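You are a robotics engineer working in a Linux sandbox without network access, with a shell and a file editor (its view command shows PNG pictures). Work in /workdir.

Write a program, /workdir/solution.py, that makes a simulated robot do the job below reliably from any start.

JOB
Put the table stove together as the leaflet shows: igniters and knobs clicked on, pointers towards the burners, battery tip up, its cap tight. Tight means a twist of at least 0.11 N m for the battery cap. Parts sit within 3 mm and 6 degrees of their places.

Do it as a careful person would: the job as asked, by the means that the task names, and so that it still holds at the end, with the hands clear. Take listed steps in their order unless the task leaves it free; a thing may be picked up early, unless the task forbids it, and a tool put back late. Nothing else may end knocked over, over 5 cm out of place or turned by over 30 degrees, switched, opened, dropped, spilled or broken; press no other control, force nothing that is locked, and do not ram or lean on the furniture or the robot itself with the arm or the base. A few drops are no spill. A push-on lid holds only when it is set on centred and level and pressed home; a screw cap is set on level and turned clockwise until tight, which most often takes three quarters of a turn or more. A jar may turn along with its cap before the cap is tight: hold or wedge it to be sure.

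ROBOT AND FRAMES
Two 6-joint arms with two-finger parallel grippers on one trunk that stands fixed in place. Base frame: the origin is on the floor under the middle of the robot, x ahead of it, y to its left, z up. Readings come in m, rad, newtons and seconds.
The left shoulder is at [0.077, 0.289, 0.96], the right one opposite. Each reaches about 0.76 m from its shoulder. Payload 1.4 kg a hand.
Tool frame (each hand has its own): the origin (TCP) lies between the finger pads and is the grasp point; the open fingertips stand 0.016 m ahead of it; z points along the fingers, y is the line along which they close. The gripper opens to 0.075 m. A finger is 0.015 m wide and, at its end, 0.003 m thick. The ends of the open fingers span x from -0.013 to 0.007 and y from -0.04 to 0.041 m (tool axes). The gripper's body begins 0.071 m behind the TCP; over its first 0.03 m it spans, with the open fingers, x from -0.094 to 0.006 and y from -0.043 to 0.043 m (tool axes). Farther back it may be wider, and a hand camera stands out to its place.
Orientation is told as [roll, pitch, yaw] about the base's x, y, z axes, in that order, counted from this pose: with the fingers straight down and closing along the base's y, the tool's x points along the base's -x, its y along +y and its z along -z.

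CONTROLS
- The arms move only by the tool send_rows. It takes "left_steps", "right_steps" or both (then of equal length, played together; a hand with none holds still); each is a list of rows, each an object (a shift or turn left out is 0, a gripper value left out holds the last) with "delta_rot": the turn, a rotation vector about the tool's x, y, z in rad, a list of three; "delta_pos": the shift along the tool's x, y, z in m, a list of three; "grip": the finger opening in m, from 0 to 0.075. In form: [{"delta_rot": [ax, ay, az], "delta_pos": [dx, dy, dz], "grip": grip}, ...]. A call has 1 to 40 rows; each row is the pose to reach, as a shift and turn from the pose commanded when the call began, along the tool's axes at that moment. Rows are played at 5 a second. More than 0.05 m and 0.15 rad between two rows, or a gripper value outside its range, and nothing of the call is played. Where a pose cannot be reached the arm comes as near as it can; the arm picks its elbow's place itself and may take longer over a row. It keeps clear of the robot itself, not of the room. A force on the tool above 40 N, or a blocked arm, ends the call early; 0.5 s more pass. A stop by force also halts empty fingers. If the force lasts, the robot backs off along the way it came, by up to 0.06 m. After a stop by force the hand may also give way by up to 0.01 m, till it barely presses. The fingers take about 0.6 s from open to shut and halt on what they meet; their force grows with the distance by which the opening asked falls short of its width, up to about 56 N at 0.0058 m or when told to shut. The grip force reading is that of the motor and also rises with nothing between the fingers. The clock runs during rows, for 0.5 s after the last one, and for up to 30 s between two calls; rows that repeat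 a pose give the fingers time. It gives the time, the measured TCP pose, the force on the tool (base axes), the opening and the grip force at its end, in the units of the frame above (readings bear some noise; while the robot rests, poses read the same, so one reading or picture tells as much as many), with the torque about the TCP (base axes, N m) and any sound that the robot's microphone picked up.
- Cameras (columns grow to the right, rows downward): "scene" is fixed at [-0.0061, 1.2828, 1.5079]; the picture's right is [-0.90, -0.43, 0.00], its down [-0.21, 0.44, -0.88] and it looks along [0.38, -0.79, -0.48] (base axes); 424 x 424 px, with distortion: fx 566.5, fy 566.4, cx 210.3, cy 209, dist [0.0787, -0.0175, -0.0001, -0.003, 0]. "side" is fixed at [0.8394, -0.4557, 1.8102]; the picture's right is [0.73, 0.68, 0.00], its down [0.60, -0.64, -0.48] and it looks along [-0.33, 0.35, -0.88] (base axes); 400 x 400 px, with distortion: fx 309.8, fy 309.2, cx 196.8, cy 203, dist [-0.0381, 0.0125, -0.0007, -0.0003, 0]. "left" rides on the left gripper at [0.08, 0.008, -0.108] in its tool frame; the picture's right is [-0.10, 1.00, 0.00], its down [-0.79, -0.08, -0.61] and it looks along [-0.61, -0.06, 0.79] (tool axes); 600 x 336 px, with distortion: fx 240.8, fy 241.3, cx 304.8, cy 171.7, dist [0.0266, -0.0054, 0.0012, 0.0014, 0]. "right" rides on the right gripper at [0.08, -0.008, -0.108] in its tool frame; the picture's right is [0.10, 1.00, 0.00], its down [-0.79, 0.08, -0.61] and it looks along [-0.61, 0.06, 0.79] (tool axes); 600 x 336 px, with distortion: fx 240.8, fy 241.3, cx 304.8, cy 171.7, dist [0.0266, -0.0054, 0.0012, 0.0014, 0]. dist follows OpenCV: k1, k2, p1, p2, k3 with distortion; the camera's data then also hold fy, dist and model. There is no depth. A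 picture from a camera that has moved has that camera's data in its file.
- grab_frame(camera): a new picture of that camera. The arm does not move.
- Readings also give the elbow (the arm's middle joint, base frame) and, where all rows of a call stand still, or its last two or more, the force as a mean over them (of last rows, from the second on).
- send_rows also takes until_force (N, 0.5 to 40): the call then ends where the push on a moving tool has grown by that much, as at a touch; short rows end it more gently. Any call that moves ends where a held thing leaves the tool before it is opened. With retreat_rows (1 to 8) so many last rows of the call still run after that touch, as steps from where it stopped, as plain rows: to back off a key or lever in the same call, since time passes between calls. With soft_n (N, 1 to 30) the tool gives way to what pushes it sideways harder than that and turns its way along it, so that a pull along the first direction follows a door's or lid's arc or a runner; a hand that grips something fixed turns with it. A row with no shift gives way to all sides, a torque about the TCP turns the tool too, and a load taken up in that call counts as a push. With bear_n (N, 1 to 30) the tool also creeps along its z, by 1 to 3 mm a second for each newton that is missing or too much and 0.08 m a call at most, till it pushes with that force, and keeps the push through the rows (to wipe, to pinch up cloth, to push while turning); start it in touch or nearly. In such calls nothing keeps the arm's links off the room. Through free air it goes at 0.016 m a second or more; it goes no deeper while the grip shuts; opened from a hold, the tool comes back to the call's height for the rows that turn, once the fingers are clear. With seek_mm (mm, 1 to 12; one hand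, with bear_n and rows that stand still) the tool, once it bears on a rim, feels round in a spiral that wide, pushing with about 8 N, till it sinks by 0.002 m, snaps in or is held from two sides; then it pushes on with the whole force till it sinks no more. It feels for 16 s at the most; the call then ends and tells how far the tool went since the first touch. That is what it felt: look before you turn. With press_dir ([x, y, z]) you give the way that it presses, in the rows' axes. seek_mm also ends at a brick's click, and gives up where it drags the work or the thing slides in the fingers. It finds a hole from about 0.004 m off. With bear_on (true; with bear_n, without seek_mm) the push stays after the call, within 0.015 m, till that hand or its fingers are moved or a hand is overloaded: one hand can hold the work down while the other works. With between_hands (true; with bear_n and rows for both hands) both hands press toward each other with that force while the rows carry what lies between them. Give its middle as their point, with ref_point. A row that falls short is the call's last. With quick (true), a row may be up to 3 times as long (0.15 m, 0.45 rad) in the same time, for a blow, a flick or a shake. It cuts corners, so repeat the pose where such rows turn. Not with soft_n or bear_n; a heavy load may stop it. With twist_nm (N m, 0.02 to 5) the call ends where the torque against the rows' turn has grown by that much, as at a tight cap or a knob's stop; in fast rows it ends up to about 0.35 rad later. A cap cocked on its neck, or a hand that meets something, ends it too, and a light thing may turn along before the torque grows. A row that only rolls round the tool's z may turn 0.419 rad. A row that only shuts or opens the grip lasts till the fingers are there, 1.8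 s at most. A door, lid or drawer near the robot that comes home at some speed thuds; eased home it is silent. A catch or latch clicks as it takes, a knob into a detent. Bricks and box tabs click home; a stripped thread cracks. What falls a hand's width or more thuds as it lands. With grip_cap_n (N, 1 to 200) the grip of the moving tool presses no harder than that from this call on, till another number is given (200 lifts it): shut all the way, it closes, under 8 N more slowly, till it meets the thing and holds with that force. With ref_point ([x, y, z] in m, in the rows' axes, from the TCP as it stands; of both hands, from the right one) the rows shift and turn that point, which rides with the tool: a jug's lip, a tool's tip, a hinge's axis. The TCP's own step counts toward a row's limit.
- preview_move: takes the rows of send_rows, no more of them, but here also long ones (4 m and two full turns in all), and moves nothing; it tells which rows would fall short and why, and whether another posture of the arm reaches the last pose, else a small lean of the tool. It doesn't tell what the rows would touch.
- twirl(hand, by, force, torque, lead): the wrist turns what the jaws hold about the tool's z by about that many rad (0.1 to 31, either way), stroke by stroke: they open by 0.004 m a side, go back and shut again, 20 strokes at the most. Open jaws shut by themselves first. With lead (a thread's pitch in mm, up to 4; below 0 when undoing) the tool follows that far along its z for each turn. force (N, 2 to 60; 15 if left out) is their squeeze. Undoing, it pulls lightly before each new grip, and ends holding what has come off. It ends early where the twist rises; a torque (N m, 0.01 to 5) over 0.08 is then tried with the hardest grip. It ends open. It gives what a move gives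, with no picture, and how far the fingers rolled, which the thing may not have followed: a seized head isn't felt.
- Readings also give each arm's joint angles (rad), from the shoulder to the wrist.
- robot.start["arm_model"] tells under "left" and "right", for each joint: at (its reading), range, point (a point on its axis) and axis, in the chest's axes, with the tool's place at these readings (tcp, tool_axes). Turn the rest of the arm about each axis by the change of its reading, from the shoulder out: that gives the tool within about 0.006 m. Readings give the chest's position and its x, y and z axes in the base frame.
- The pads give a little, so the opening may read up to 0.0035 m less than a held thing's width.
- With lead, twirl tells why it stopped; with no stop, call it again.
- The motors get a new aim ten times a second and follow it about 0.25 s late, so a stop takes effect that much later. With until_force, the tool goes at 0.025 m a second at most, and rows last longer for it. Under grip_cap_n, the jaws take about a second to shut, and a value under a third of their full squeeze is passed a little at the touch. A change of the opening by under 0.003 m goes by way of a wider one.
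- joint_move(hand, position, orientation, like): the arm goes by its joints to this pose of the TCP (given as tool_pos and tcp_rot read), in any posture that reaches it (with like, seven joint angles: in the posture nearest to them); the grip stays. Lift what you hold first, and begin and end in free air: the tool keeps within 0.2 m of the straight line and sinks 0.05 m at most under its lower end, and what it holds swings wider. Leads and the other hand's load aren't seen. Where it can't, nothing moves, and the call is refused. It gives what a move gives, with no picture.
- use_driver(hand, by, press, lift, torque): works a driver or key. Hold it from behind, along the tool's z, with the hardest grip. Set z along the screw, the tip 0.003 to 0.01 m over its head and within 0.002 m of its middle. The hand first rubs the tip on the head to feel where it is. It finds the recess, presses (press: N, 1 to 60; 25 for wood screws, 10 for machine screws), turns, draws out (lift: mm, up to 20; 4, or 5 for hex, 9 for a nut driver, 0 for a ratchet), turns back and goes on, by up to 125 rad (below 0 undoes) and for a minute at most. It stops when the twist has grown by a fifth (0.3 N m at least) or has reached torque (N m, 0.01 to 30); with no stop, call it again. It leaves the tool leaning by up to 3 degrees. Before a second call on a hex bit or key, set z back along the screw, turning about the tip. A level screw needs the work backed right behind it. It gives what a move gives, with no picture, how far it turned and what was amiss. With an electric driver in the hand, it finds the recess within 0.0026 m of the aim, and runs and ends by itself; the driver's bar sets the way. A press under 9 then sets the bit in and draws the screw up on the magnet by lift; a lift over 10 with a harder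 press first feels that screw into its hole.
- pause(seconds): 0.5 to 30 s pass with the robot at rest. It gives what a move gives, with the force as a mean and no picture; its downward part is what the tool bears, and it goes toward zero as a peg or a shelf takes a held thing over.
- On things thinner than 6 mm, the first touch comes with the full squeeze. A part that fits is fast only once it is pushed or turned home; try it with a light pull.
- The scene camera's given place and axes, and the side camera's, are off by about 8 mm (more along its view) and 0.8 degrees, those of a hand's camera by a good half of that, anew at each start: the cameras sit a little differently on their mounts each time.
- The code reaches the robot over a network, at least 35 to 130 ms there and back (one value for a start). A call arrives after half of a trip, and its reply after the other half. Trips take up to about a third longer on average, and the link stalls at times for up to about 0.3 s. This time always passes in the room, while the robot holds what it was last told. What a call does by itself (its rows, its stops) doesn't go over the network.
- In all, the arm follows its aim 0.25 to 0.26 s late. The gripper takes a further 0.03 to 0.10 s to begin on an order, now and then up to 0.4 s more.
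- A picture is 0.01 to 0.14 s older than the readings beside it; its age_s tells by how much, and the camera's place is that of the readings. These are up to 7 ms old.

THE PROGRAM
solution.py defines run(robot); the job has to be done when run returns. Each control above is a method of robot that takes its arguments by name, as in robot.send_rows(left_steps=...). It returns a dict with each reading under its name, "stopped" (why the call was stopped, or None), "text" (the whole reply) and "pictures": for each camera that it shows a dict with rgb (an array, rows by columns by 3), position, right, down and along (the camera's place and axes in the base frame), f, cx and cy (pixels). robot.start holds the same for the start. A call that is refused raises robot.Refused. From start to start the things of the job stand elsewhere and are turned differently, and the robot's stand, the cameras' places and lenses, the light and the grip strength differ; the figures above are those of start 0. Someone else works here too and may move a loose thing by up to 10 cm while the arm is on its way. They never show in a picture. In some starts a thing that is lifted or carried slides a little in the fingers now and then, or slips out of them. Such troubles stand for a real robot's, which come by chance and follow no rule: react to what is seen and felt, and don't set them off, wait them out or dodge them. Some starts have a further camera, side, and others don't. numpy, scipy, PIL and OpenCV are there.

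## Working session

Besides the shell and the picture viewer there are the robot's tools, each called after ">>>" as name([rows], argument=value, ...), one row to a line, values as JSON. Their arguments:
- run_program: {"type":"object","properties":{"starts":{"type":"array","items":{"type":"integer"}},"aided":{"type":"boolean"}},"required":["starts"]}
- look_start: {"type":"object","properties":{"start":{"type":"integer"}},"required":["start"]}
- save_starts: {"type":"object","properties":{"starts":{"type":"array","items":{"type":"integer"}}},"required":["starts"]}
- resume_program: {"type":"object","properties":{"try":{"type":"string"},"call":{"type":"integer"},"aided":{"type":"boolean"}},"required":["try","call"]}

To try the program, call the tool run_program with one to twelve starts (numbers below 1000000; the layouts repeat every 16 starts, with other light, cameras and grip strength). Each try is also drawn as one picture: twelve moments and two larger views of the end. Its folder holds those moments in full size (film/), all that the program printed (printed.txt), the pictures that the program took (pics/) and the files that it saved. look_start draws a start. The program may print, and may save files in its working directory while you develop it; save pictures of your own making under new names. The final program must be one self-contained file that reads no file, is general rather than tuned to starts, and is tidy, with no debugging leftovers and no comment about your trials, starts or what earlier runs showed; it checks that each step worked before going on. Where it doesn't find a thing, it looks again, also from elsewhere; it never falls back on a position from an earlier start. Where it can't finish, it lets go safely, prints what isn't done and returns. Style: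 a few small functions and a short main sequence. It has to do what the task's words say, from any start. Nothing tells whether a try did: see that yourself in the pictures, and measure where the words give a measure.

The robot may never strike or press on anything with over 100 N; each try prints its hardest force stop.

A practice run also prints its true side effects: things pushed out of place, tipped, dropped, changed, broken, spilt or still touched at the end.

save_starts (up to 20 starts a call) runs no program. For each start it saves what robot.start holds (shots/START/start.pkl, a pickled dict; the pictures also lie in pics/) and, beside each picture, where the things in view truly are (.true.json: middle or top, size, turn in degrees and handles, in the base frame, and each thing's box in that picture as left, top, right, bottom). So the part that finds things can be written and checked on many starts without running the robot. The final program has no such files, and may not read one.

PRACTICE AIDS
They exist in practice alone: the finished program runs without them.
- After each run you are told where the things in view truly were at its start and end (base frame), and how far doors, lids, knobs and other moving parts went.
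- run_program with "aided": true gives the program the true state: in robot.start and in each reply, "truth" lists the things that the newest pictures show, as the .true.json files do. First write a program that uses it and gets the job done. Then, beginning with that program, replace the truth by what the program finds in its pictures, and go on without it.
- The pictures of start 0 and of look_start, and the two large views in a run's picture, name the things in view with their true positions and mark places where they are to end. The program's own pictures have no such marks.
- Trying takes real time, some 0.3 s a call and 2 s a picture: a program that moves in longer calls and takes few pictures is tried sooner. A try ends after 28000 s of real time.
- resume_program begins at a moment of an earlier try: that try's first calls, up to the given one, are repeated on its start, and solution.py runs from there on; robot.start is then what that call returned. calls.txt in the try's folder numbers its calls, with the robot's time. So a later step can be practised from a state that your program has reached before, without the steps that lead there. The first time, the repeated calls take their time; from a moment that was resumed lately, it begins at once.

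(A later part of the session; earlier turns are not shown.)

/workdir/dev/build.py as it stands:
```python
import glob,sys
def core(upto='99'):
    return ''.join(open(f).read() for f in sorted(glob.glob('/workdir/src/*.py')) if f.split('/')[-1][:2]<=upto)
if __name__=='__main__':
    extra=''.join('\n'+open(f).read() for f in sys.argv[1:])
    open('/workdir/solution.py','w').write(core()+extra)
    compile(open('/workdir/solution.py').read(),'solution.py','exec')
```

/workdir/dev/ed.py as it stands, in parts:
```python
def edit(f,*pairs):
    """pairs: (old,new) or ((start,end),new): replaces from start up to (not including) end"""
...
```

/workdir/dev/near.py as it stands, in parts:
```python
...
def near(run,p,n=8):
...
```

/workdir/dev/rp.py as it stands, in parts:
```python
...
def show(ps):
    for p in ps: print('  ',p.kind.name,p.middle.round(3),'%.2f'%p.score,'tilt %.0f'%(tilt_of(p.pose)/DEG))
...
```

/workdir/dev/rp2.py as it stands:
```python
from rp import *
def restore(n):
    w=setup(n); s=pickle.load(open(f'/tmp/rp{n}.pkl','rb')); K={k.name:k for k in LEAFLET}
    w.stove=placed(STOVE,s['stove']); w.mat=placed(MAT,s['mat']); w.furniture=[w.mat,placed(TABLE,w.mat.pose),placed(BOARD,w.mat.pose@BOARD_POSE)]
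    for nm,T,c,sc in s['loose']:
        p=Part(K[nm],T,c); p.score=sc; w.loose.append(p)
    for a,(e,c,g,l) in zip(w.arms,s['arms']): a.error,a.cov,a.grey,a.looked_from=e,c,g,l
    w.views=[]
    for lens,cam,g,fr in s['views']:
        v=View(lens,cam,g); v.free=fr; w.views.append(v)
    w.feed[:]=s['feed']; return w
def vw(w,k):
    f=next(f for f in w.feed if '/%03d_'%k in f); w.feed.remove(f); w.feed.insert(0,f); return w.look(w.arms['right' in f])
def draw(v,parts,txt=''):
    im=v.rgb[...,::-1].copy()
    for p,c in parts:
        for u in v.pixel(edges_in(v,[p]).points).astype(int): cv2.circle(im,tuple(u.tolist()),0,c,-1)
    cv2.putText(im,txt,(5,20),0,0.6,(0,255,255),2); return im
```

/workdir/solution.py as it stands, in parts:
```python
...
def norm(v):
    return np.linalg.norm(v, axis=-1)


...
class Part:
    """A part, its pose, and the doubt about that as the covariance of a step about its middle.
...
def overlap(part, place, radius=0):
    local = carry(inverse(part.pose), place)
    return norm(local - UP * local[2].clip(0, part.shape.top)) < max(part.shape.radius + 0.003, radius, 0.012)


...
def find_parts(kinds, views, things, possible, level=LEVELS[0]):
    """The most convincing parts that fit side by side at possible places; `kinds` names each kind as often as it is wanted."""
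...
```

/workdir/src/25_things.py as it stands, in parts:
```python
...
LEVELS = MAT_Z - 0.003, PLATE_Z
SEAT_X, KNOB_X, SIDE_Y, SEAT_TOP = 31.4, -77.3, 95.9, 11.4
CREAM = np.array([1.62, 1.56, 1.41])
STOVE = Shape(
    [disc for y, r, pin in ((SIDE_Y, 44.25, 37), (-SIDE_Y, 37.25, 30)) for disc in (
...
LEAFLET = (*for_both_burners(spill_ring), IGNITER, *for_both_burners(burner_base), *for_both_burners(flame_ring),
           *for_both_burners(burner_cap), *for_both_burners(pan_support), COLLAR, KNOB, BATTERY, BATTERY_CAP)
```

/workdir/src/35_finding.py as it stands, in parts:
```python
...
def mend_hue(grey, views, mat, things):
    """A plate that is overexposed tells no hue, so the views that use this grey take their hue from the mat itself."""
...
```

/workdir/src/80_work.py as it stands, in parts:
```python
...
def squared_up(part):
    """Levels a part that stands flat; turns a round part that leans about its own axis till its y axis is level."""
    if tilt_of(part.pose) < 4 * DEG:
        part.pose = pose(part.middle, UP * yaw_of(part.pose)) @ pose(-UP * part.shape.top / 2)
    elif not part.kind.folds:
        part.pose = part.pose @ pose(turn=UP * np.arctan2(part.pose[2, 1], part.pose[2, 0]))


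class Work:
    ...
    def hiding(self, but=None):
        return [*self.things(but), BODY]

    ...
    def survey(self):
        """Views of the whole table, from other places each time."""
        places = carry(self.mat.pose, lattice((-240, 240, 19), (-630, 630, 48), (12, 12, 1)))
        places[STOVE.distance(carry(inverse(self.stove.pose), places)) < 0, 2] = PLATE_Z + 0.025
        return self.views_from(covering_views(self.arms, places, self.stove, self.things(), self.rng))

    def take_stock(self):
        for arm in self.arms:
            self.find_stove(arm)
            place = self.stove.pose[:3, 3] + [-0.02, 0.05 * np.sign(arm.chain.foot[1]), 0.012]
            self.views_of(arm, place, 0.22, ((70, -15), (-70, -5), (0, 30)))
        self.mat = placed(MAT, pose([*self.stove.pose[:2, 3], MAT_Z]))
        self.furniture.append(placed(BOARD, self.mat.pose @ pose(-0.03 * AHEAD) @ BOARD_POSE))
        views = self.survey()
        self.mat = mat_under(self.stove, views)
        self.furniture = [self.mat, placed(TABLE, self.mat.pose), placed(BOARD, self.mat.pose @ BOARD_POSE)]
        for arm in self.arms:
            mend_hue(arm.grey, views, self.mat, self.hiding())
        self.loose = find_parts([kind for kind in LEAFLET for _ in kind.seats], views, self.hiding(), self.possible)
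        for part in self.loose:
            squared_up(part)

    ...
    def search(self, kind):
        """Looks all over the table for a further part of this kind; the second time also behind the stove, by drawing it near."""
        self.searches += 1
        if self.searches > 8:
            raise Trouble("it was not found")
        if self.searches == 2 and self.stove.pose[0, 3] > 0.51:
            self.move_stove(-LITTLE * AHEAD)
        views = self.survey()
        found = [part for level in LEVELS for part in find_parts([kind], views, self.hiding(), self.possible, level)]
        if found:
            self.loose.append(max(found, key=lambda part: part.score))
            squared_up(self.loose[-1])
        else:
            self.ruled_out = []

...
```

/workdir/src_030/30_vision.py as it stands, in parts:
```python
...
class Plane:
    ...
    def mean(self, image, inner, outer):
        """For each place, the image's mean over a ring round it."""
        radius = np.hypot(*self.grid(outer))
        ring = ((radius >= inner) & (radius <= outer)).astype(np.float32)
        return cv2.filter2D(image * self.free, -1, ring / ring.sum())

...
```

```bash
cd /workdir; python - <<'E'
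import sys; sys.path.insert(0,'dev')
from ed import edit
edit('src/80_work.py',('''        """Looks all over the table for a further part of this kind; the second time also behind the stove, by drawing it near."""
''','''        """Looks all over the table for a further part of this kind; the second time also behind the stove, by drawing it near.

        It may have been taken for another part of its colour, so these are told apart anew.
        """
'''),('''        views = self.survey()
        found = [part for level in LEVELS for part in find_parts([kind], views, self.hiding(), self.possible, level)]
        if found:
            self.loose.append(max(found, key=lambda part: part.score))
            squared_up(self.loose[-1])
''','''        alike = [part for part in self.loose if part.kind is not kind and part.kind.paint[0][0] == kind.paint[0][0] and part.familiar < 1]
        kinds, things = [kind, *(part.kind for part in alike)], [thing for thing in self.hiding() if thing not in alike]
        views = self.survey()
        found = [part for level in LEVELS for part in find_parts(kinds, views, things, self.possible, level) if part.kind is kind]
        if found:
            best = max(found, key=lambda part: part.score)
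            squared_up(best)
            self.loose = [part for part in self.loose if part not in alike or not overlap(part, best.middle)] + [best]
'''))
edit('src/25_things.py',('''CREAM = np.array([1.62, 1.56, 1.41])
''','''CREAM = np.array([1.62, 1.56, 1.41])  # the plate's colour over the mat's
'''))
E
python dev/build.py; cd dev; cat > x1.py <<'E'
from rp2 import *
import time
w=restore(1222); L,S=LEAFLET[:2]
v2=[vw(w,k) for k in [int(f.split('/')[-1][:3]) for f in w.feed] if 124<=k<=176]; w.survey=lambda:v2
big=[p for p in w.loose if p.kind is L][0]; w.loose=[p for p in w.loose if p.kind not in (L,S)]; fake=Part(S,big.pose,big.cov); fake.score=.55; w.loose.append(fake)
n=len(w.loose); t=time.time(); w.search(L); print(n,len(w.loose),time.time()-t); show([p for p in w.loose if p.kind in (L,S)])
w.searches=0; w.search(S); show([p for p in w.loose if p.kind in (L,S)])
E
cat > x2.py <<'E'
from rp2 import *
import time
w=restore(1220); w.survey=lambda:w.views
for v in w.views: v.grey=next(a.grey for a in w.arms if norm(a.grey-v.grey)<1e-6)
for a in w.arms: mend_hue(a.grey,w.views,w.mat,w.hiding())
k=[k for k in LEAFLET if k.name=='small burner cap'][0]; w.loose=[p for p in w.loose if p.kind is not k]
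n=len(w.loose); t=time.time(); w.search(k); print(n,len(w.loose),time.time()-t); show(w.loose[-1:])
E
timeout 70 python x1.py > /tmp/a.txt 2>&1 & cd /workdir/dev; timeout 70 python x2.py; wait; cat /tmp/a.txt; cd ..; diff -r src src_030; md5sum solution.py
```

```text
16 17 39.03318119049072
   small burner cap [ 0.439 -0.569  0.759] 0.68 tilt 6
17 17 24.397168159484863
   large spill ring [0.561 0.308 0.756] 0.70 tilt 0
   large spill ring [0.561 0.308 0.756] 0.70 tilt 0
   small spill ring [ 0.602 -0.28   0.753] 0.58 tilt 0
diff -r src/25_things.py src_030/25_things.py
7d6
< CREAM = np.array([1.62, 1.56, 1.41])  # the plate's colour over the mat's
diff -r src/35_finding.py src_030/35_finding.py
10,20c10
<     return np.percentile(view.at(view.rgb, view.pixel(points[view.shows(points)])), 65, axis=0) / CREAM
< 
< 
< def mend_hue(grey, views, mat, things):
<     """A plate that is overexposed tells no hue, so the views that use this grey take their hue from the mat itself."""
<     own, points = [view for view in views if view.grey is grey], carry(mat.pose, lattice((-160, 160, 17), (-480, 480, 49), (0, 0, 1)))
<     if own and (grey * CREAM).max() > 250:
<         seen = np.vstack([view.at(view.rgb, view.pixel(points[visible(view, points, things)])) for view in own]) + 1.0
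<         grey[:] = grey.mean() * np.median(seen / seen.mean(1, keepdims=True), axis=0)
<         for view in own:
<             view.colours = None
---
>     return np.percentile(view.at(view.rgb, view.pixel(points[view.shows(points)])), 65, axis=0) / [1.62, 1.56, 1.41]
diff -r src/80_work.py src_030/80_work.py
154,155d153
<         for arm in self.arms:
<             mend_hue(arm.grey, views, self.mat, self.hiding())
202,205c200
<         """Looks all over the table for a further part of this kind; the second time also behind the stove, by drawing it near.
< 
<         It may have been taken for another part of its colour, so these are told apart anew.
<         """
---
>         """Looks all over the table for a further part of this kind; the second time also behind the stove, by drawing it near."""
211,212d205
<         alike = [part for part in self.loose if part.kind is not kind and part.kind.paint[0][0] == kind.paint[0][0] and part.familiar < 1]
<         kinds, things = [kind, *(part.kind for part in alike)], [thing for thing in self.hiding() if thing not in alike]
214c207
<         found = [part for level in LEVELS for part in find_parts(kinds, views, things, self.possible, level) if part.kind is kind]
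---
>         found = [part for level in LEVELS for part in find_parts([kind], views, self.hiding(), self.possible, level)]
216,218c209,210
<             best = max(found, key=lambda part: part.score)
<             squared_up(best)
<             self.loose = [part for part in self.loose if part not in alike or not overlap(part, best.middle)] + [best]
---
>             self.loose.append(max(found, key=lambda part: part.score))
>             squared_up(self.loose[-1])
6b5ae9705d0cdd409826c95de0be2ed1  solution.py
```

>>> save_starts(starts=[1216,1217,1218,1219,1221,1223,1224,1226,1227])

```text
shots/1216: start.pkl, pics/000_scene.true.json, pics/000_right.true.json, pics/000_left.true.json, pics/000_side.true.json
shots/1217: start.pkl, pics/000_scene.true.json, pics/000_right.true.json, pics/000_left.true.json, pics/000_side.true.json
shots/1218: start.pkl, pics/000_scene.true.json, pics/000_right.true.json, pics/000_left.true.json, pics/000_side.true.json
shots/1219: start.pkl, pics/000_scene.true.json, pics/000_right.true.json, pics/000_left.true.json, pics/000_side.true.json
shots/1221: start.pkl, pics/000_scene.true.json, pics/000_right.true.json, pics/000_left.true.json, pics/000_side.true.json
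shots/1223: start.pkl, pics/000_scene.true.json, pics/000_right.true.json, pics/000_left.true.json, pics/000_side.true.json
shots/1224: start.pkl, pics/000_scene.true.json, pics/000_right.true.json, pics/000_left.true.json, pics/000_side.true.json
shots/1226: start.pkl, pics/000_scene.true.json, pics/000_right.true.json, pics/000_left.true.json, pics/000_side.true.json
shots/1227: start.pkl, pics/000_scene.true.json, pics/000_right.true.json, pics/000_left.true.json, pics/000_side.true.json
```

```bash
cd /workdir; cp -r src src_031; S=$(python - <<'E'
import cv2,glob,numpy as np
r=[]
for n in (1216,1217,1218,1219,1221,1223,1224,1226,1227):
    v=[ (cv2.imread(sorted(f for f in glob.glob(f'runs/029_start{n}/pics/*_{s}.png') if '/000_' not in f)[0]).max(-1)>=250).mean() for s in ('left','right')]
    r.append((sum(v),n,np.round(v,2)))
r.sort(key=lambda e:-e[0]); import sys; print(r,file=sys.stderr); print(r[0][1],r[1][1])
E
); for n in $S; do timeout 90 python dev/rp.py $n > /tmp/r$n.txt 2>&1 & done; wait; for n in $S; do echo $n; tail -n +2 /tmp/r$n.txt; done
```

```text
1221
stove [ 0.569 -0.037  0.805] mat [ 0.555 -0.032  0.75 ] -0.7999999999999935
   small pan support [ 0.635 -0.483  0.777] 0.83 tilt 0
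   large pan support [0.647 0.477 0.777] 0.82 tilt 0
   knob [0.484 0.204 0.759] 0.80 tilt 0
   large burner cap [0.429 0.437 0.756] 0.79 tilt 0
   small burner cap [ 0.441 -0.518  0.758] 0.79 tilt 0
   knob [ 0.53 -0.49  0.76] 0.78 tilt 0
   knob collar [0.398 0.346 0.753] 0.77 tilt 0
   small flame ring [ 0.373 -0.387  0.755] 0.73 tilt 0
   large flame ring [0.521 0.278 0.754] 0.71 tilt 0
   battery cap [ 0.406 -0.007  0.763] 0.71 tilt 0
   knob collar [ 0.368 -0.205  0.752] 0.71 tilt 21
   small spill ring [ 0.655 -0.327  0.755] 0.68 tilt 0
   large spill ring [0.655 0.282 0.754] 0.67 tilt 0
   small burner base [ 0.511 -0.396  0.761] 0.62 tilt 0
   large burner base [0.364 0.092 0.755] 0.56 tilt 26
   battery [ 0.368 -0.101  0.768] 0.50 tilt 0
   igniter [ 0.372 -0.079  0.763] 0.48 tilt 40
   igniter [0.368 0.28  0.749] 0.29 tilt 68
1217
stove [0.616 0.074 0.805] mat [0.604 0.074 0.75 ] -0.5999999999999934
   large pan support [0.679 0.58  0.779] 0.83 tilt 0
   knob [ 0.47  -0.237  0.76 ] 0.82 tilt 0
   knob collar [0.514 0.412 0.754] 0.82 tilt 0
   small pan support [ 0.688 -0.438  0.776] 0.82 tilt 0
   large burner cap [0.5   0.529 0.758] 0.81 tilt 0
   large flame ring [0.581 0.418 0.753] 0.80 tilt 0
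   knob collar [ 0.578 -0.282  0.754] 0.79 tilt 0
   large spill ring [0.71  0.362 0.755] 0.77 tilt 0
   knob [0.447 0.127 0.76 ] 0.76 tilt 0
   battery cap [0.454 0.23  0.762] 0.71 tilt 0
   small burner cap [ 0.457 -0.412  0.758] 0.68 tilt 0
   small spill ring [ 0.753 -0.249  0.754] 0.67 tilt 0
   small flame ring [ 0.413 -0.101  0.752] 0.67 tilt 19
   large burner base [0.414 0.319 0.755] 0.60 tilt 28
   igniter [0.409 0.008 0.753] 0.59 tilt 0
   battery [0.401 0.139 0.764] 0.57 tilt 0
   igniter [ 0.538 -0.171  0.763] 0.55 tilt 0
   small burner base [ 0.54  -0.362  0.761] 0.54 tilt 0
[(np.float64(0.4916170634920635), 1221, array([0.11, 0.38])), (np.float64(0.32649801587301586), 1217, array([0.2 , 0.13])), (np.float64(0.08995535714285714), 1218, array([0.  , 0.09])), (np.float64(0.04553075396825397), 1223, array([0.  , 0.05])), (np.float64(0.04147321428571429), 1227, array([0.04, 0.  ])), (np.float64(0.028625992063492065), 1216, array([0.  , 0.03])), (np.float64(0.023715277777777776), 1224, array([0.  , 0.02])), (np.float64(4.464285714285714e-05), 1219, array([0., 0.])), (np.float64(0.0), 1226, array([0., 0.]))]
```

>>> run_program(starts=[1228,1229,1230,1231,1232,1233,1234,1235,1236,1237])

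```text
start 1228: the program ran to its end; ended at 1934 s after 895 calls; force stops 0; side effects: none; picture: runs/032_start1228/film.png
truly, at the start (base frame, m): table stove body middle [0.491, -0.115, 0.788], turned -98.0 degrees; large spill ring middle [0.646, 0.191, 0.755], turned -97.0 degrees; large burner base middle [0.289, 0.053, 0.761], turned 112.0 degrees; large flame ring middle [0.328, 0.289, 0.756], turned 76.0 degrees; large burner cap middle [0.398, 0.377, 0.757], turned -154.0 degrees; large pan support middle [0.532, 0.363, 0.778], turned 0.0 degrees; knob collar middle [0.317, 0.199, 0.754], turned -36.0 degrees; small spill ring middle [0.553, -0.41, 0.756], turned -90.0 degrees; small burner base middle [0.335, -0.62, 0.761], turned -86.0 degrees; small flame ring middle [0.408, -0.643, 0.755], turned 161.0 degrees; small burner cap middle [0.362, -0.539, 0.757], turned -107.0 degrees; small pan support middle [0.522, -0.583, 0.778], turned 1.0 degrees; knob collar middle [0.268, -0.515, 0.753], turned 108.0 degrees; battery middle [0.345, -0.373, 0.775], turned -11.0 degrees; igniter middle [0.495, 0.186, 0.762], turned 35.0 degrees; control knob middle [0.403, 0.303, 0.761], turned -21.0 degrees
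truly, at the end (base frame, m): table stove body middle [0.489, -0.136, 0.788], turned -92.0 degrees; large spill ring middle [0.515, -0.041, 0.811], turned -72.0 degrees; large burner base middle [0.514, -0.042, 0.819], turned 78.0 degrees; large flame ring middle [0.514, -0.042, 0.832], turned -18.0 degrees; large burner cap middle [0.515, -0.042, 0.839], turned 98.0 degrees; large pan support middle [0.514, -0.041, 0.833], turned -93.0 degrees; knob collar middle [0.406, -0.037, 0.809], turned -114.0 degrees; small spill ring middle [0.505, -0.23, 0.811], turned -67.0 degrees; small burner base middle [0.506, -0.231, 0.819], turned -14.0 degrees; small flame ring middle [0.505, -0.23, 0.832], turned -109.0 degrees; small burner cap middle [0.505, -0.23, 0.839], turned -51.0 degrees; small pan support middle [0.505, -0.23, 0.833], turned 87.0 degrees; knob collar middle [0.398, -0.227, 0.809], turned -116.0 degrees; battery middle [0.402, -0.132, 0.797], turned 17.0 degrees; control knob middle [0.406, -0.037, 0.825], turned -92.0 degrees; igniter middle [0.476, -0.23, 0.83], turned -21.0 degrees

start 1229: the program ran to its end; ended at 1426 s after 612 calls; force stops 0; side effects: none; picture: runs/032_start1229/film.png
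truly, at the start (base frame, m): table stove body middle [0.474, 0.08, 0.788], turned -90.0 degrees; large spill ring middle [0.553, 0.37, 0.756], turned -90.0 degrees; large burner base middle [0.438, 0.337, 0.761], turned -96.0 degrees; large flame ring middle [0.306, 0.312, 0.756], turned 83.0 degrees; large burner cap middle [0.367, 0.561, 0.757], turned 28.0 degrees; large pan support middle [0.538, 0.525, 0.778], turned -90.0 degrees; knob collar middle [0.315, 0.438, 0.754], turned 160.0 degrees; small spill ring middle [0.553, -0.21, 0.756], turned -90.0 degrees; small burner base middle [0.433, -0.194, 0.761], turned 96.0 degrees; small flame ring middle [0.309, -0.388, 0.756], turned 54.0 degrees; small burner cap middle [0.346, -0.318, 0.757], turned -100.0 degrees; small pan support middle [0.515, -0.355, 0.778], turned -8.0 degrees; knob collar middle [0.344, -0.249, 0.754], turned -161.0 degrees; battery middle [0.326, 0.222, 0.775], turned 144.0 degrees; igniter middle [0.252, 0.359, 0.752], turned -139.0 degrees; control knob middle [0.259, 0.16, 0.756], turned -6.0 degrees
truly, at the end (base frame, m): table stove body middle [0.474, 0.08, 0.788], turned -90.0 degrees; large spill ring middle [0.494, 0.175, 0.811], turned -130.0 degrees; large burner base middle [0.438, 0.337, 0.761], turned -96.0 degrees; large flame ring middle [0.306, 0.312, 0.756], turned 83.0 degrees; large burner cap middle [0.367, 0.561, 0.757], turned 28.0 degrees; large pan support middle [0.538, 0.525, 0.778], turned -90.0 degrees; knob collar middle [0.315, 0.438, 0.754], turned 160.0 degrees; small spill ring middle [0.533, -0.145, 0.788], turned -107.0 degrees; small burner base middle [0.433, -0.194, 0.761], turned 96.0 degrees; small flame ring middle [0.309, -0.388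, 0.756], turned 54.0 degrees; small burner cap middle [0.346, -0.318, 0.757], turned -100.0 degrees; small pan support middle [0.515, -0.355, 0.778], turned -8.0 degrees; knob collar middle [0.344, -0.249, 0.754], turned -161.0 degrees; battery middle [0.326, 0.222, 0.775], turned 144.0 degrees; igniter middle [0.252, 0.359, 0.752], turned -139.0 degrees; control knob middle [0.259, 0.16, 0.756], turned -6.0 degrees
Could not fit the small spill ring: it was not found.
Not done: fit the small spill ring, fit the igniter, fit the igniter, fit the large burner base, fit the small burner base, fit the large flame ring, fit the small flame ring, fit the large burner cap, fit the small burner cap, fit the large pan support, fit the small pan support, fit the knob collar, fit the knob collar, fit the knob, fit the knob, fit the battery, fit the battery cap, tighten the battery cap

start 1230: the program ran to its end; ended at 1773 s after 746 calls; force stops 0; side effects: none; picture: runs/032_start1230/film.png
truly, at the start (base frame, m): table stove body middle [0.574, -0.02, 0.788], turned -90.0 degrees; large spill ring middle [0.653, 0.27, 0.756], turned -90.0 degrees; large burner base middle [0.501, 0.237, 0.761], turned 44.0 degrees; large flame ring middle [0.433, 0.347, 0.756], turned 89.0 degrees; large burner cap middle [0.477, 0.469, 0.757], turned -2.0 degrees; large pan support middle [0.631, 0.518, 0.776], turned 152.0 degrees; knob collar middle [0.4, 0.149, 0.754], turned -144.0 degrees; small spill ring middle [0.75, -0.346, 0.754], turned 100.0 degrees; small burner base middle [0.415, -0.009, 0.761], turned -75.0 degrees; small flame ring middle [0.54, -0.305, 0.756], turned -179.0 degrees; small burner cap middle [0.495, -0.526, 0.757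], turned -141.0 degrees; small pan support middle [0.637, -0.56, 0.776], turned 69.0 degrees; knob collar middle [0.416, -0.424, 0.754], turned 149.0 degrees; battery middle [0.477, -0.238, 0.775], turned -92.0 degrees; igniter middle [0.359, 0.229, 0.746], turned 85.0 degrees; control knob middle [0.424, 0.261, 0.761], turned 78.0 degrees
truly, at the end (base frame, m): table stove body middle [0.575, -0.02, 0.788], turned -90.0 degrees; large spill ring middle [0.596, 0.075, 0.811], turned -109.0 degrees; large burner base middle [0.596, 0.075, 0.819], turned 23.0 degrees; large flame ring middle [0.597, 0.075, 0.832], turned 100.0 degrees; large burner cap middle [0.597, 0.075, 0.839], turned -7.0 degrees; large pan support middle [0.597, 0.075, 0.833], turned 90.0 degrees; knob collar middle [0.488, 0.075, 0.809], turned -118.0 degrees; small spill ring middle [0.596, -0.115, 0.811], turned 175.0 degrees; small burner base middle [0.596, -0.115, 0.819], turned -65.0 degrees; small flame ring middle [0.597, -0.115, 0.832], turned -137.0 degrees; small burner cap middle [0.597, -0.115, 0.839], turned -55.0 degrees; small pan support middle [0.597, -0.114, 0.833], turned -180.0 degrees; knob collar middle [0.488, -0.115, 0.809], turned -141.0 degrees; igniter middle [0.566, -0.115, 0.83], turned -11.0 degrees; control knob middle [0.488, 0.075, 0.825], turned -90.0 degrees; control knob middle [0.488, -0.115, 0.825], turned -90.0 degrees

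start 1231: the program ran to its end; ended at 1679 s after 725 calls; force stops 0; side effects: none; picture: runs/032_start1231/film.png
truly, at the start (base frame, m): table stove body middle [0.474, -0.07, 0.788], turned -90.0 degrees; large spill ring middle [0.553, 0.22, 0.756], turned -90.0 degrees; large burner base middle [0.428, 0.18, 0.761], turned -90.0 degrees; large flame ring middle [0.39, 0.26, 0.756], turned -63.0 degrees; large burner cap middle [0.319, 0.362, 0.757], turned 129.0 degrees; large pan support middle [0.536, 0.413, 0.778], turned 157.0 degrees; knob collar middle [0.289, 0.145, 0.754], turned 38.0 degrees; small spill ring middle [0.53, -0.333, 0.756], turned 92.0 degrees; small burner base middle [0.421, -0.512, 0.761], turned 111.0 degrees; small flame ring middle [0.403, -0.437, 0.756], turned 136.0 degrees; small burner cap middle [0.311, -0.548, 0.757], turned -154.0 degrees; small pan support middle [0.538, -0.515, 0.778], turned -90.0 degrees; knob collar middle [0.4, -0.325, 0.754], turned 76.0 degrees; battery middle [0.318, -0.276, 0.775], turned 60.0 degrees; igniter middle [0.328, -0.147, 0.762], turned -56.0 degrees; control knob middle [0.651, 0.273, 0.751], turned -85.0 degrees
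truly, at the end (base frame, m): table stove body middle [0.474, -0.07, 0.788], turned -90.0 degrees; large spill ring middle [0.495, 0.025, 0.811], turned -121.0 degrees; large burner base middle [0.495, 0.025, 0.819], turned -60.0 degrees; large flame ring middle [0.496, 0.025, 0.832], turned -19.0 degrees; large burner cap middle [0.496, 0.025, 0.839], turned 159.0 degrees; large pan support middle [0.496, 0.025, 0.833], turned 90.0 degrees; knob collar middle [0.388, 0.025, 0.809], turned -38.0 degrees; small spill ring middle [0.496, -0.165, 0.811], turned 121.0 degrees; small burner base middle [0.495, -0.165, 0.819], turned 157.0 degrees; small flame ring middle [0.495, -0.165, 0.832], turned 105.0 degrees; small burner cap middle [0.495, -0.165, 0.839], turned -94.0 degrees; small pan support middle [0.496, -0.164, 0.833], turned 0.0 degrees; knob collar middle [0.387, -0.165, 0.809], turned 90.0 degrees; battery middle [0.387, -0.07, 0.797], turned 30.0 degrees; control knob middle [0.387, -0.165, 0.825], turned -90.0 degrees; igniter middle [0.465, -0.165, 0.83], turned 164.0 degrees

start 1232: the program ran to its end; ended at 1783 s after 801 calls; force stops 1, the hardest at 40 N; side effects: none; picture: runs/032_start1232/film.png
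truly, at the start (base frame, m): table stove body middle [0.574, 0.03, 0.788], turned -90.0 degrees; large spill ring middle [0.699, 0.329, 0.756], turned -10.0 degrees; large burner base middle [0.528, 0.28, 0.761], turned -90.0 degrees; large flame ring middle [0.479, 0.417, 0.756], turned 6.0 degrees; large burner cap middle [0.443, 0.56, 0.754], turned -104.0 degrees; large pan support middle [0.619, 0.548, 0.778], turned -85.0 degrees; knob collar middle [0.402, 0.45, 0.754], turned 43.0 degrees; small spill ring middle [0.653, -0.26, 0.756], turned -90.0 degrees; small burner base middle [0.382, -0.301, 0.761], turned 6.0 degrees; small flame ring middle [0.355, -0.173, 0.751], turned -103.0 degrees; small burner cap middle [0.387, -0.394, 0.757], turned 25.0 degrees; small pan support middle [0.629, -0.445, 0.778], turned 81.0 degrees; knob collar middle [0.492, -0.448, 0.754], turned 52.0 degrees; battery middle [0.341, 0.007, 0.747], turned -91.0 degrees; igniter middle [0.415, -0.136, 0.762], turned -139.0 degrees; control knob middle [0.36, 0.31, 0.757], turned 80.0 degrees
truly, at the end (base frame, m): table stove body middle [0.574, 0.03, 0.788], turned -90.0 degrees; large spill ring middle [0.596, 0.125, 0.811], turned -11.0 degrees; large burner base middle [0.596, 0.125, 0.819], turned -76.0 degrees; large flame ring middle [0.596, 0.125, 0.832], turned 35.0 degrees; large burner cap middle [0.597, 0.124, 0.839], turned 156.0 degrees; large pan support middle [0.596, 0.124, 0.833], turned 180.0 degrees; knob collar middle [0.488, 0.125, 0.809], turned 13.0 degrees; small spill ring middle [0.596, -0.064, 0.811], turned -61.0 degrees; small burner base middle [0.595, -0.065, 0.819], turned 96.0 degrees; small flame ring middle [0.595, -0.064, 0.832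], turned -66.0 degrees; small burner cap middle [0.595, -0.064, 0.839], turned 129.0 degrees; small pan support middle [0.597, -0.064, 0.833], turned 180.0 degrees; knob collar middle [0.487, -0.065, 0.809], turned 156.0 degrees; battery middle [0.487, 0.03, 0.797], turned 83.0 degrees; igniter middle [0.558, 0.125, 0.83], turned -95.0 degrees; control knob middle [0.487, 0.125, 0.825], turned -93.0 degrees

start 1233: the program ran to its end; ended at 2054 s after 904 calls; force stops 0; side effects: none; picture: runs/032_start1233/film.png
truly, at the start (base frame, m): table stove body middle [0.624, 0.08, 0.788], turned -90.0 degrees; large spill ring middle [0.703, 0.37, 0.756], turned -90.0 degrees; large burner base middle [0.409, 0.322, 0.755], turned -50.0 degrees; large flame ring middle [0.573, 0.425, 0.756], turned -90.0 degrees; large burner cap middle [0.494, 0.532, 0.757], turned 35.0 degrees; large pan support middle [0.671, 0.586, 0.778], turned 11.0 degrees; knob collar middle [0.508, 0.415, 0.754], turned -94.0 degrees; small spill ring middle [0.753, -0.241, 0.756], turned 148.0 degrees; small burner base middle [0.542, -0.356, 0.761], turned -150.0 degrees; small flame ring middle [0.413, -0.096, 0.753], turned -119.0 degrees; small burner cap middle [0.461, -0.407, 0.757], turned -101.0 degrees; small pan support middle [0.694, -0.43, 0.778], turned -35.0 degrees; knob collar middle [0.581, -0.276, 0.754], turned 170.0 degrees; battery middle [0.399, 0.142, 0.765], turned 28.0 degrees; igniter middle [0.409, 0.012, 0.752], turned 147.0 degrees; control knob middle [0.444, 0.131, 0.761], turned 33.0 degrees
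truly, at the end (base frame, m): table stove body middle [0.626, 0.08, 0.788], turned -90.0 degrees; large spill ring middle [0.648, 0.175, 0.811], turned -135.0 degrees; large burner base middle [0.647, 0.175, 0.819], turned -47.0 degrees; large flame ring middle [0.648, 0.175, 0.832], turned -165.0 degrees; large burner cap middle [0.648, 0.175, 0.839], turned -71.0 degrees; large pan support middle [0.649, 0.175, 0.833], turned -90.0 degrees; knob collar middle [0.539, 0.176, 0.809], turned -154.0 degrees; small spill ring middle [0.647, -0.014, 0.811], turned 164.0 degrees; small burner base middle [0.647, -0.015, 0.819], turned -106.0 degrees; small flame ring middle [0.648, -0.014, 0.832], turned -91.0 degrees; small burner cap middle [0.648, -0.014, 0.839], turned -11.0 degrees; small pan support middle [0.648, -0.014, 0.833], turned 0.0 degrees; knob collar middle [0.538, -0.015, 0.809], turned -133.0 degrees; battery middle [0.539, 0.08, 0.797], turned -4.0 degrees; igniter middle [0.61, 0.175, 0.83], turned 132.0 degrees; control knob middle [0.539, 0.175, 0.825], turned -90.0 degrees

start 1234: the program ran to its end; ended at 1839 s after 777 calls; force stops 0; side effects: none; picture: runs/032_start1234/film.png
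truly, at the start (base frame, m): table stove body middle [0.474, -0.02, 0.788], turned -90.0 degrees; large spill ring middle [0.553, 0.27, 0.756], turned -90.0 degrees; large burner base middle [0.428, 0.23, 0.761], turned -90.0 degrees; large flame ring middle [0.402, 0.329, 0.756], turned -177.0 degrees; large burner cap middle [0.406, 0.435, 0.757], turned -5.0 degrees; large pan support middle [0.538, 0.425, 0.778], turned -90.0 degrees; knob collar middle [0.288, 0.326, 0.754], turned 33.0 degrees; small spill ring middle [0.537, -0.314, 0.756], turned 167.0 degrees; small burner base middle [0.259, -0.23, 0.751], turned 159.0 degrees; small flame ring middle [0.318, -0.441, 0.756], turned -79.0 degrees; small burner cap middle [0.388, -0.534, 0.757], turned 63.0 degrees; small pan support middle [0.538, -0.465, 0.778], turned -90.0 degrees; knob collar middle [0.342, -0.308, 0.754], turned 65.0 degrees; battery middle [0.306, 0.019, 0.775], turned -151.0 degrees; igniter middle [0.246, 0.056, 0.746], turned 90.0 degrees; control knob middle [0.29, 0.456, 0.761], turned 63.0 degrees
truly, at the end (base frame, m): table stove body middle [0.492, -0.033, 0.788], turned -84.0 degrees; large spill ring middle [0.503, 0.064, 0.811], turned -83.0 degrees; large burner base middle [0.503, 0.064, 0.819], turned -130.0 degrees; large flame ring middle [0.503, 0.065, 0.832], turned 83.0 degrees; large burner cap middle [0.503, 0.064, 0.839], turned -91.0 degrees; large pan support middle [0.503, 0.064, 0.833], turned -174.0 degrees; knob collar middle [0.395, 0.052, 0.809], turned -7.0 degrees; small spill ring middle [0.522, -0.125, 0.811], turned -160.0 degrees; small burner base middle [0.522, -0.126, 0.819], turned -121.0 degrees; small flame ring middle [0.522,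 -0.126, 0.832], turned 45.0 degrees; small burner cap middle [0.522, -0.126, 0.839], turned -53.0 degrees; small pan support middle [0.522, -0.126, 0.833], turned 6.0 degrees; knob collar middle [0.415, -0.137, 0.809], turned 55.0 degrees; igniter middle [0.492, -0.129, 0.83], turned -59.0 degrees; control knob middle [0.395, 0.052, 0.825], turned -83.0 degrees; igniter middle [0.466, 0.06, 0.83], turned 148.0 degrees

start 1235: the program ran to its end; ended at 2500 s after 1045 calls; force stops 0; side effects: none; picture: runs/032_start1235/film.png
truly, at the start (base frame, m): table stove body middle [0.472, 0.023, 0.788], turned -90.0 degrees; large spill ring middle [0.55, 0.313, 0.756], turned -90.0 degrees; large burner base middle [0.257, 0.195, 0.755], turned -155.0 degrees; large flame ring middle [0.419, 0.367, 0.756], turned -90.0 degrees; large burner cap middle [0.348, 0.534, 0.757], turned 49.0 degrees; large pan support middle [0.534, 0.468, 0.778], turned -90.0 degrees; knob collar middle [0.413, 0.261, 0.754], turned 158.0 degrees; small spill ring middle [0.553, -0.267, 0.756], turned -90.0 degrees; small burner base middle [0.4, -0.236, 0.761], turned 107.0 degrees; small flame ring middle [0.357, -0.34, 0.756], turned -93.0 degrees; small burner cap middle [0.397, -0.453, 0.757], turned 32.0 degrees; small pan support middle [0.557, -0.421, 0.778], turned -6.0 degrees; knob collar middle [0.32, -0.457, 0.754], turned -29.0 degrees; battery middle [0.295, -0.368, 0.775], turned 39.0 degrees; igniter middle [0.327, -0.156, 0.762], turned -172.0 degrees; control knob middle [0.315, 0.458, 0.761], turned 167.0 degrees
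truly, at the end (base frame, m): table stove body middle [0.442, 0.022, 0.788], turned -90.0 degrees; large spill ring middle [0.463, 0.117, 0.811], turned -132.0 degrees; large burner base middle [0.463, 0.118, 0.819], turned 36.0 degrees; large flame ring middle [0.463, 0.118, 0.832], turned 180.0 degrees; large burner cap middle [0.464, 0.118, 0.839], turned 169.0 degrees; large pan support middle [0.464, 0.116, 0.833], turned -179.0 degrees; knob collar middle [0.355, 0.117, 0.809], turned 130.0 degrees; small spill ring middle [0.465, -0.072, 0.811], turned -89.0 degrees; small burner base middle [0.464, -0.073, 0.819], turned 123.0 degrees; small flame ring middle [0.464, -0.072, 0.832], turned -2.0 degrees; small burner cap middle [0.464, -0.072, 0.839], turned 78.0 degrees; small pan support middle [0.466, -0.072, 0.833], turned 90.0 degrees; knob collar middle [0.356, -0.074, 0.809], turned 17.0 degrees; battery middle [0.355, 0.021, 0.797], turned 40.0 degrees; igniter middle [0.425, 0.117, 0.83], turned 68.0 degrees; control knob middle [0.354, 0.116, 0.825], turned -90.0 degrees

start 1236: the program ran to its end; ended at 1893 s after 833 calls; force stops 0; side effects: none; picture: runs/032_start1236/film.png
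truly, at the start (base frame, m): table stove body middle [0.524, -0.07, 0.788], turned -90.0 degrees; large spill ring middle [0.603, 0.22, 0.756], turned -90.0 degrees; large burner base middle [0.466, 0.384, 0.761], turned 95.0 degrees; large flame ring middle [0.473, 0.275, 0.756], turned -90.0 degrees; large burner cap middle [0.351, 0.364, 0.757], turned 59.0 degrees; large pan support middle [0.588, 0.375, 0.778], turned -90.0 degrees; knob collar middle [0.315, 0.114, 0.752], turned -79.0 degrees; small spill ring middle [0.701, -0.382, 0.754], turned -86.0 degrees; small burner base middle [0.368, -0.239, 0.761], turned 8.0 degrees; small flame ring middle [0.357, -0.156, 0.756], turned 125.0 degrees; small burner cap middle [0.436, -0.563, 0.757], turned -143.0 degrees; small pan support middle [0.564, -0.579, 0.778], turned 78.0 degrees; knob collar middle [0.408, -0.363, 0.754], turned 20.0 degrees; battery middle [0.703, -0.244, 0.765], turned 34.0 degrees; igniter middle [0.406, 0.178, 0.762], turned 162.0 degrees; control knob middle [0.328, 0.177, 0.761], turned 120.0 degrees
truly, at the end (base frame, m): table stove body middle [0.519, -0.049, 0.788], turned -95.0 degrees; large spill ring middle [0.548, 0.044, 0.811], turned -127.0 degrees; large burner base middle [0.548, 0.044, 0.819], turned 88.0 degrees; large flame ring middle [0.547, 0.043, 0.832], turned -172.0 degrees; large burner cap middle [0.547, 0.043, 0.839], turned -52.0 degrees; large pan support middle [0.547, 0.043, 0.833], turned 175.0 degrees; knob collar middle [0.44, 0.053, 0.809], turned 173.0 degrees; small spill ring middle [0.533, -0.145, 0.811], turned -92.0 degrees; small burner base middle [0.533, -0.145, 0.819], turned 22.0 degrees; small flame ring middle [0.532, -0.146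, 0.832], turned 138.0 degrees; small burner cap middle [0.532, -0.145, 0.839], turned -103.0 degrees; small pan support middle [0.534, -0.146, 0.833], turned 176.0 degrees; knob collar middle [0.425, -0.136, 0.809], turned 60.0 degrees; battery middle [0.432, -0.041, 0.797], turned 2.0 degrees; igniter middle [0.502, -0.143, 0.83], turned 52.0 degrees; control knob middle [0.44, 0.053, 0.825], turned -95.0 degrees

start 1237: the program ran to its end; ended at 2252 s after 924 calls; force stops 0; side effects: none; picture: runs/032_start1237/film.png
truly, at the start (base frame, m): table stove body middle [0.574, -0.02, 0.788], turned -90.0 degrees; large spill ring middle [0.645, 0.3, 0.756], turned 94.0 degrees; large burner base middle [0.358, 0.105, 0.755], turned -54.0 degrees; large flame ring middle [0.511, 0.293, 0.756], turned -23.0 degrees; large burner cap middle [0.417, 0.444, 0.757], turned -110.0 degrees; large pan support middle [0.632, 0.491, 0.778], turned 48.0 degrees; knob collar middle [0.388, 0.355, 0.754], turned 146.0 degrees; small spill ring middle [0.653, -0.31, 0.756], turned -90.0 degrees; small burner base middle [0.512, -0.379, 0.761], turned 102.0 degrees; small flame ring middle [0.375, -0.373, 0.756], turned -110.0 degrees; small burner cap middle [0.445, -0.502, 0.757], turned 19.0 degrees; small pan support middle [0.638, -0.465, 0.778], turned -90.0 degrees; knob collar middle [0.366, -0.192, 0.752], turned -48.0 degrees; battery middle [0.365, -0.085, 0.765], turned -58.0 degrees; igniter middle [0.358, 0.294, 0.746], turned -89.0 degrees; control knob middle [0.476, 0.219, 0.761], turned -16.0 degrees
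truly, at the end (base frame, m): table stove body middle [0.546, 0.042, 0.788], turned -105.0 degrees; large spill ring middle [0.59, 0.128, 0.811], turned 60.0 degrees; large burner base middle [0.591, 0.128, 0.819], turned -69.0 degrees; large flame ring middle [0.591, 0.128, 0.832], turned 36.0 degrees; large burner cap middle [0.591, 0.128, 0.839], turned -111.0 degrees; large pan support middle [0.59, 0.127, 0.833], turned -15.0 degrees; knob collar middle [0.486, 0.156, 0.809], turned 161.0 degrees; small spill ring middle [0.542, -0.056, 0.811], turned -87.0 degrees; small burner base middle [0.541, -0.056, 0.819], turned 131.0 degrees; small flame ring middle [0.541, -0.056, 0.832], turned -126.0 degrees; small burner cap middle [0.542, -0.056, 0.839], turned 3.0 degrees; small pan support middle [0.543, -0.055, 0.833], turned -15.0 degrees; knob collar middle [0.437, -0.028, 0.809], turned 127.0 degrees; battery middle [0.462, 0.064, 0.797], turned 15.0 degrees; igniter middle [0.555, 0.138, 0.83], turned 150.0 degrees; control knob middle [0.486, 0.156, 0.825], turned -105.0 degrees
```

```bash
cd /workdir; md5sum solution.py runs/032_start1237/solution.py; cat runs/032_start*/printed.txt | cut -c1-80; python - <<'E'
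import cv2,numpy as np
ims=[]
for n in range(1228,1238):
    im=cv2.imread(f'runs/032_start{n}/film.png'); import glob
    fs=sorted(glob.glob(f'runs/032_start{n}/film/*scene*.png')) or sorted(glob.glob(f'runs/032_start{n}/film/*.png'))
    if n==1228: print([f.split('/')[-1] for f in sorted(glob.glob(f'runs/032_start{n}/film/*'))])
    a=cv2.imread(fs[-1]); h,w=a.shape[:2]; a=cv2.resize(a[int(.25*h):int(.8*h),int(.1*w):int(.8*w)],(480,378),interpolation=cv2.INTER_CUBIC)
    cv2.putText(a,str(n),(5,22),0,.8,(0,255,255),2); ims.append(a)
ims+= [0*ims[0]]*2
cv2.imwrite('/tmp/end.png',np.vstack([np.hstack(ims[i:i+4]) for i in (0,4,8)]))
E
```

```text
6b5ae9705d0cdd409826c95de0be2ed1  solution.py
6b5ae9705d0cdd409826c95de0be2ed1  runs/032_start1237/solution.py
Could not fit the small spill ring: it was not found.
Not done: fit the small spill ring, fit the igniter, fit the igniter, fit the la
['00_0s.png', '01_58s.png', '02_103s.png', '03_200s.png', '04_314s.png', '05_438s.png', '06_673s.png', '07_889s.png', '08_1095s.png', '09_1350s.png', '10_1578s.png', '11_1934s.png']
```

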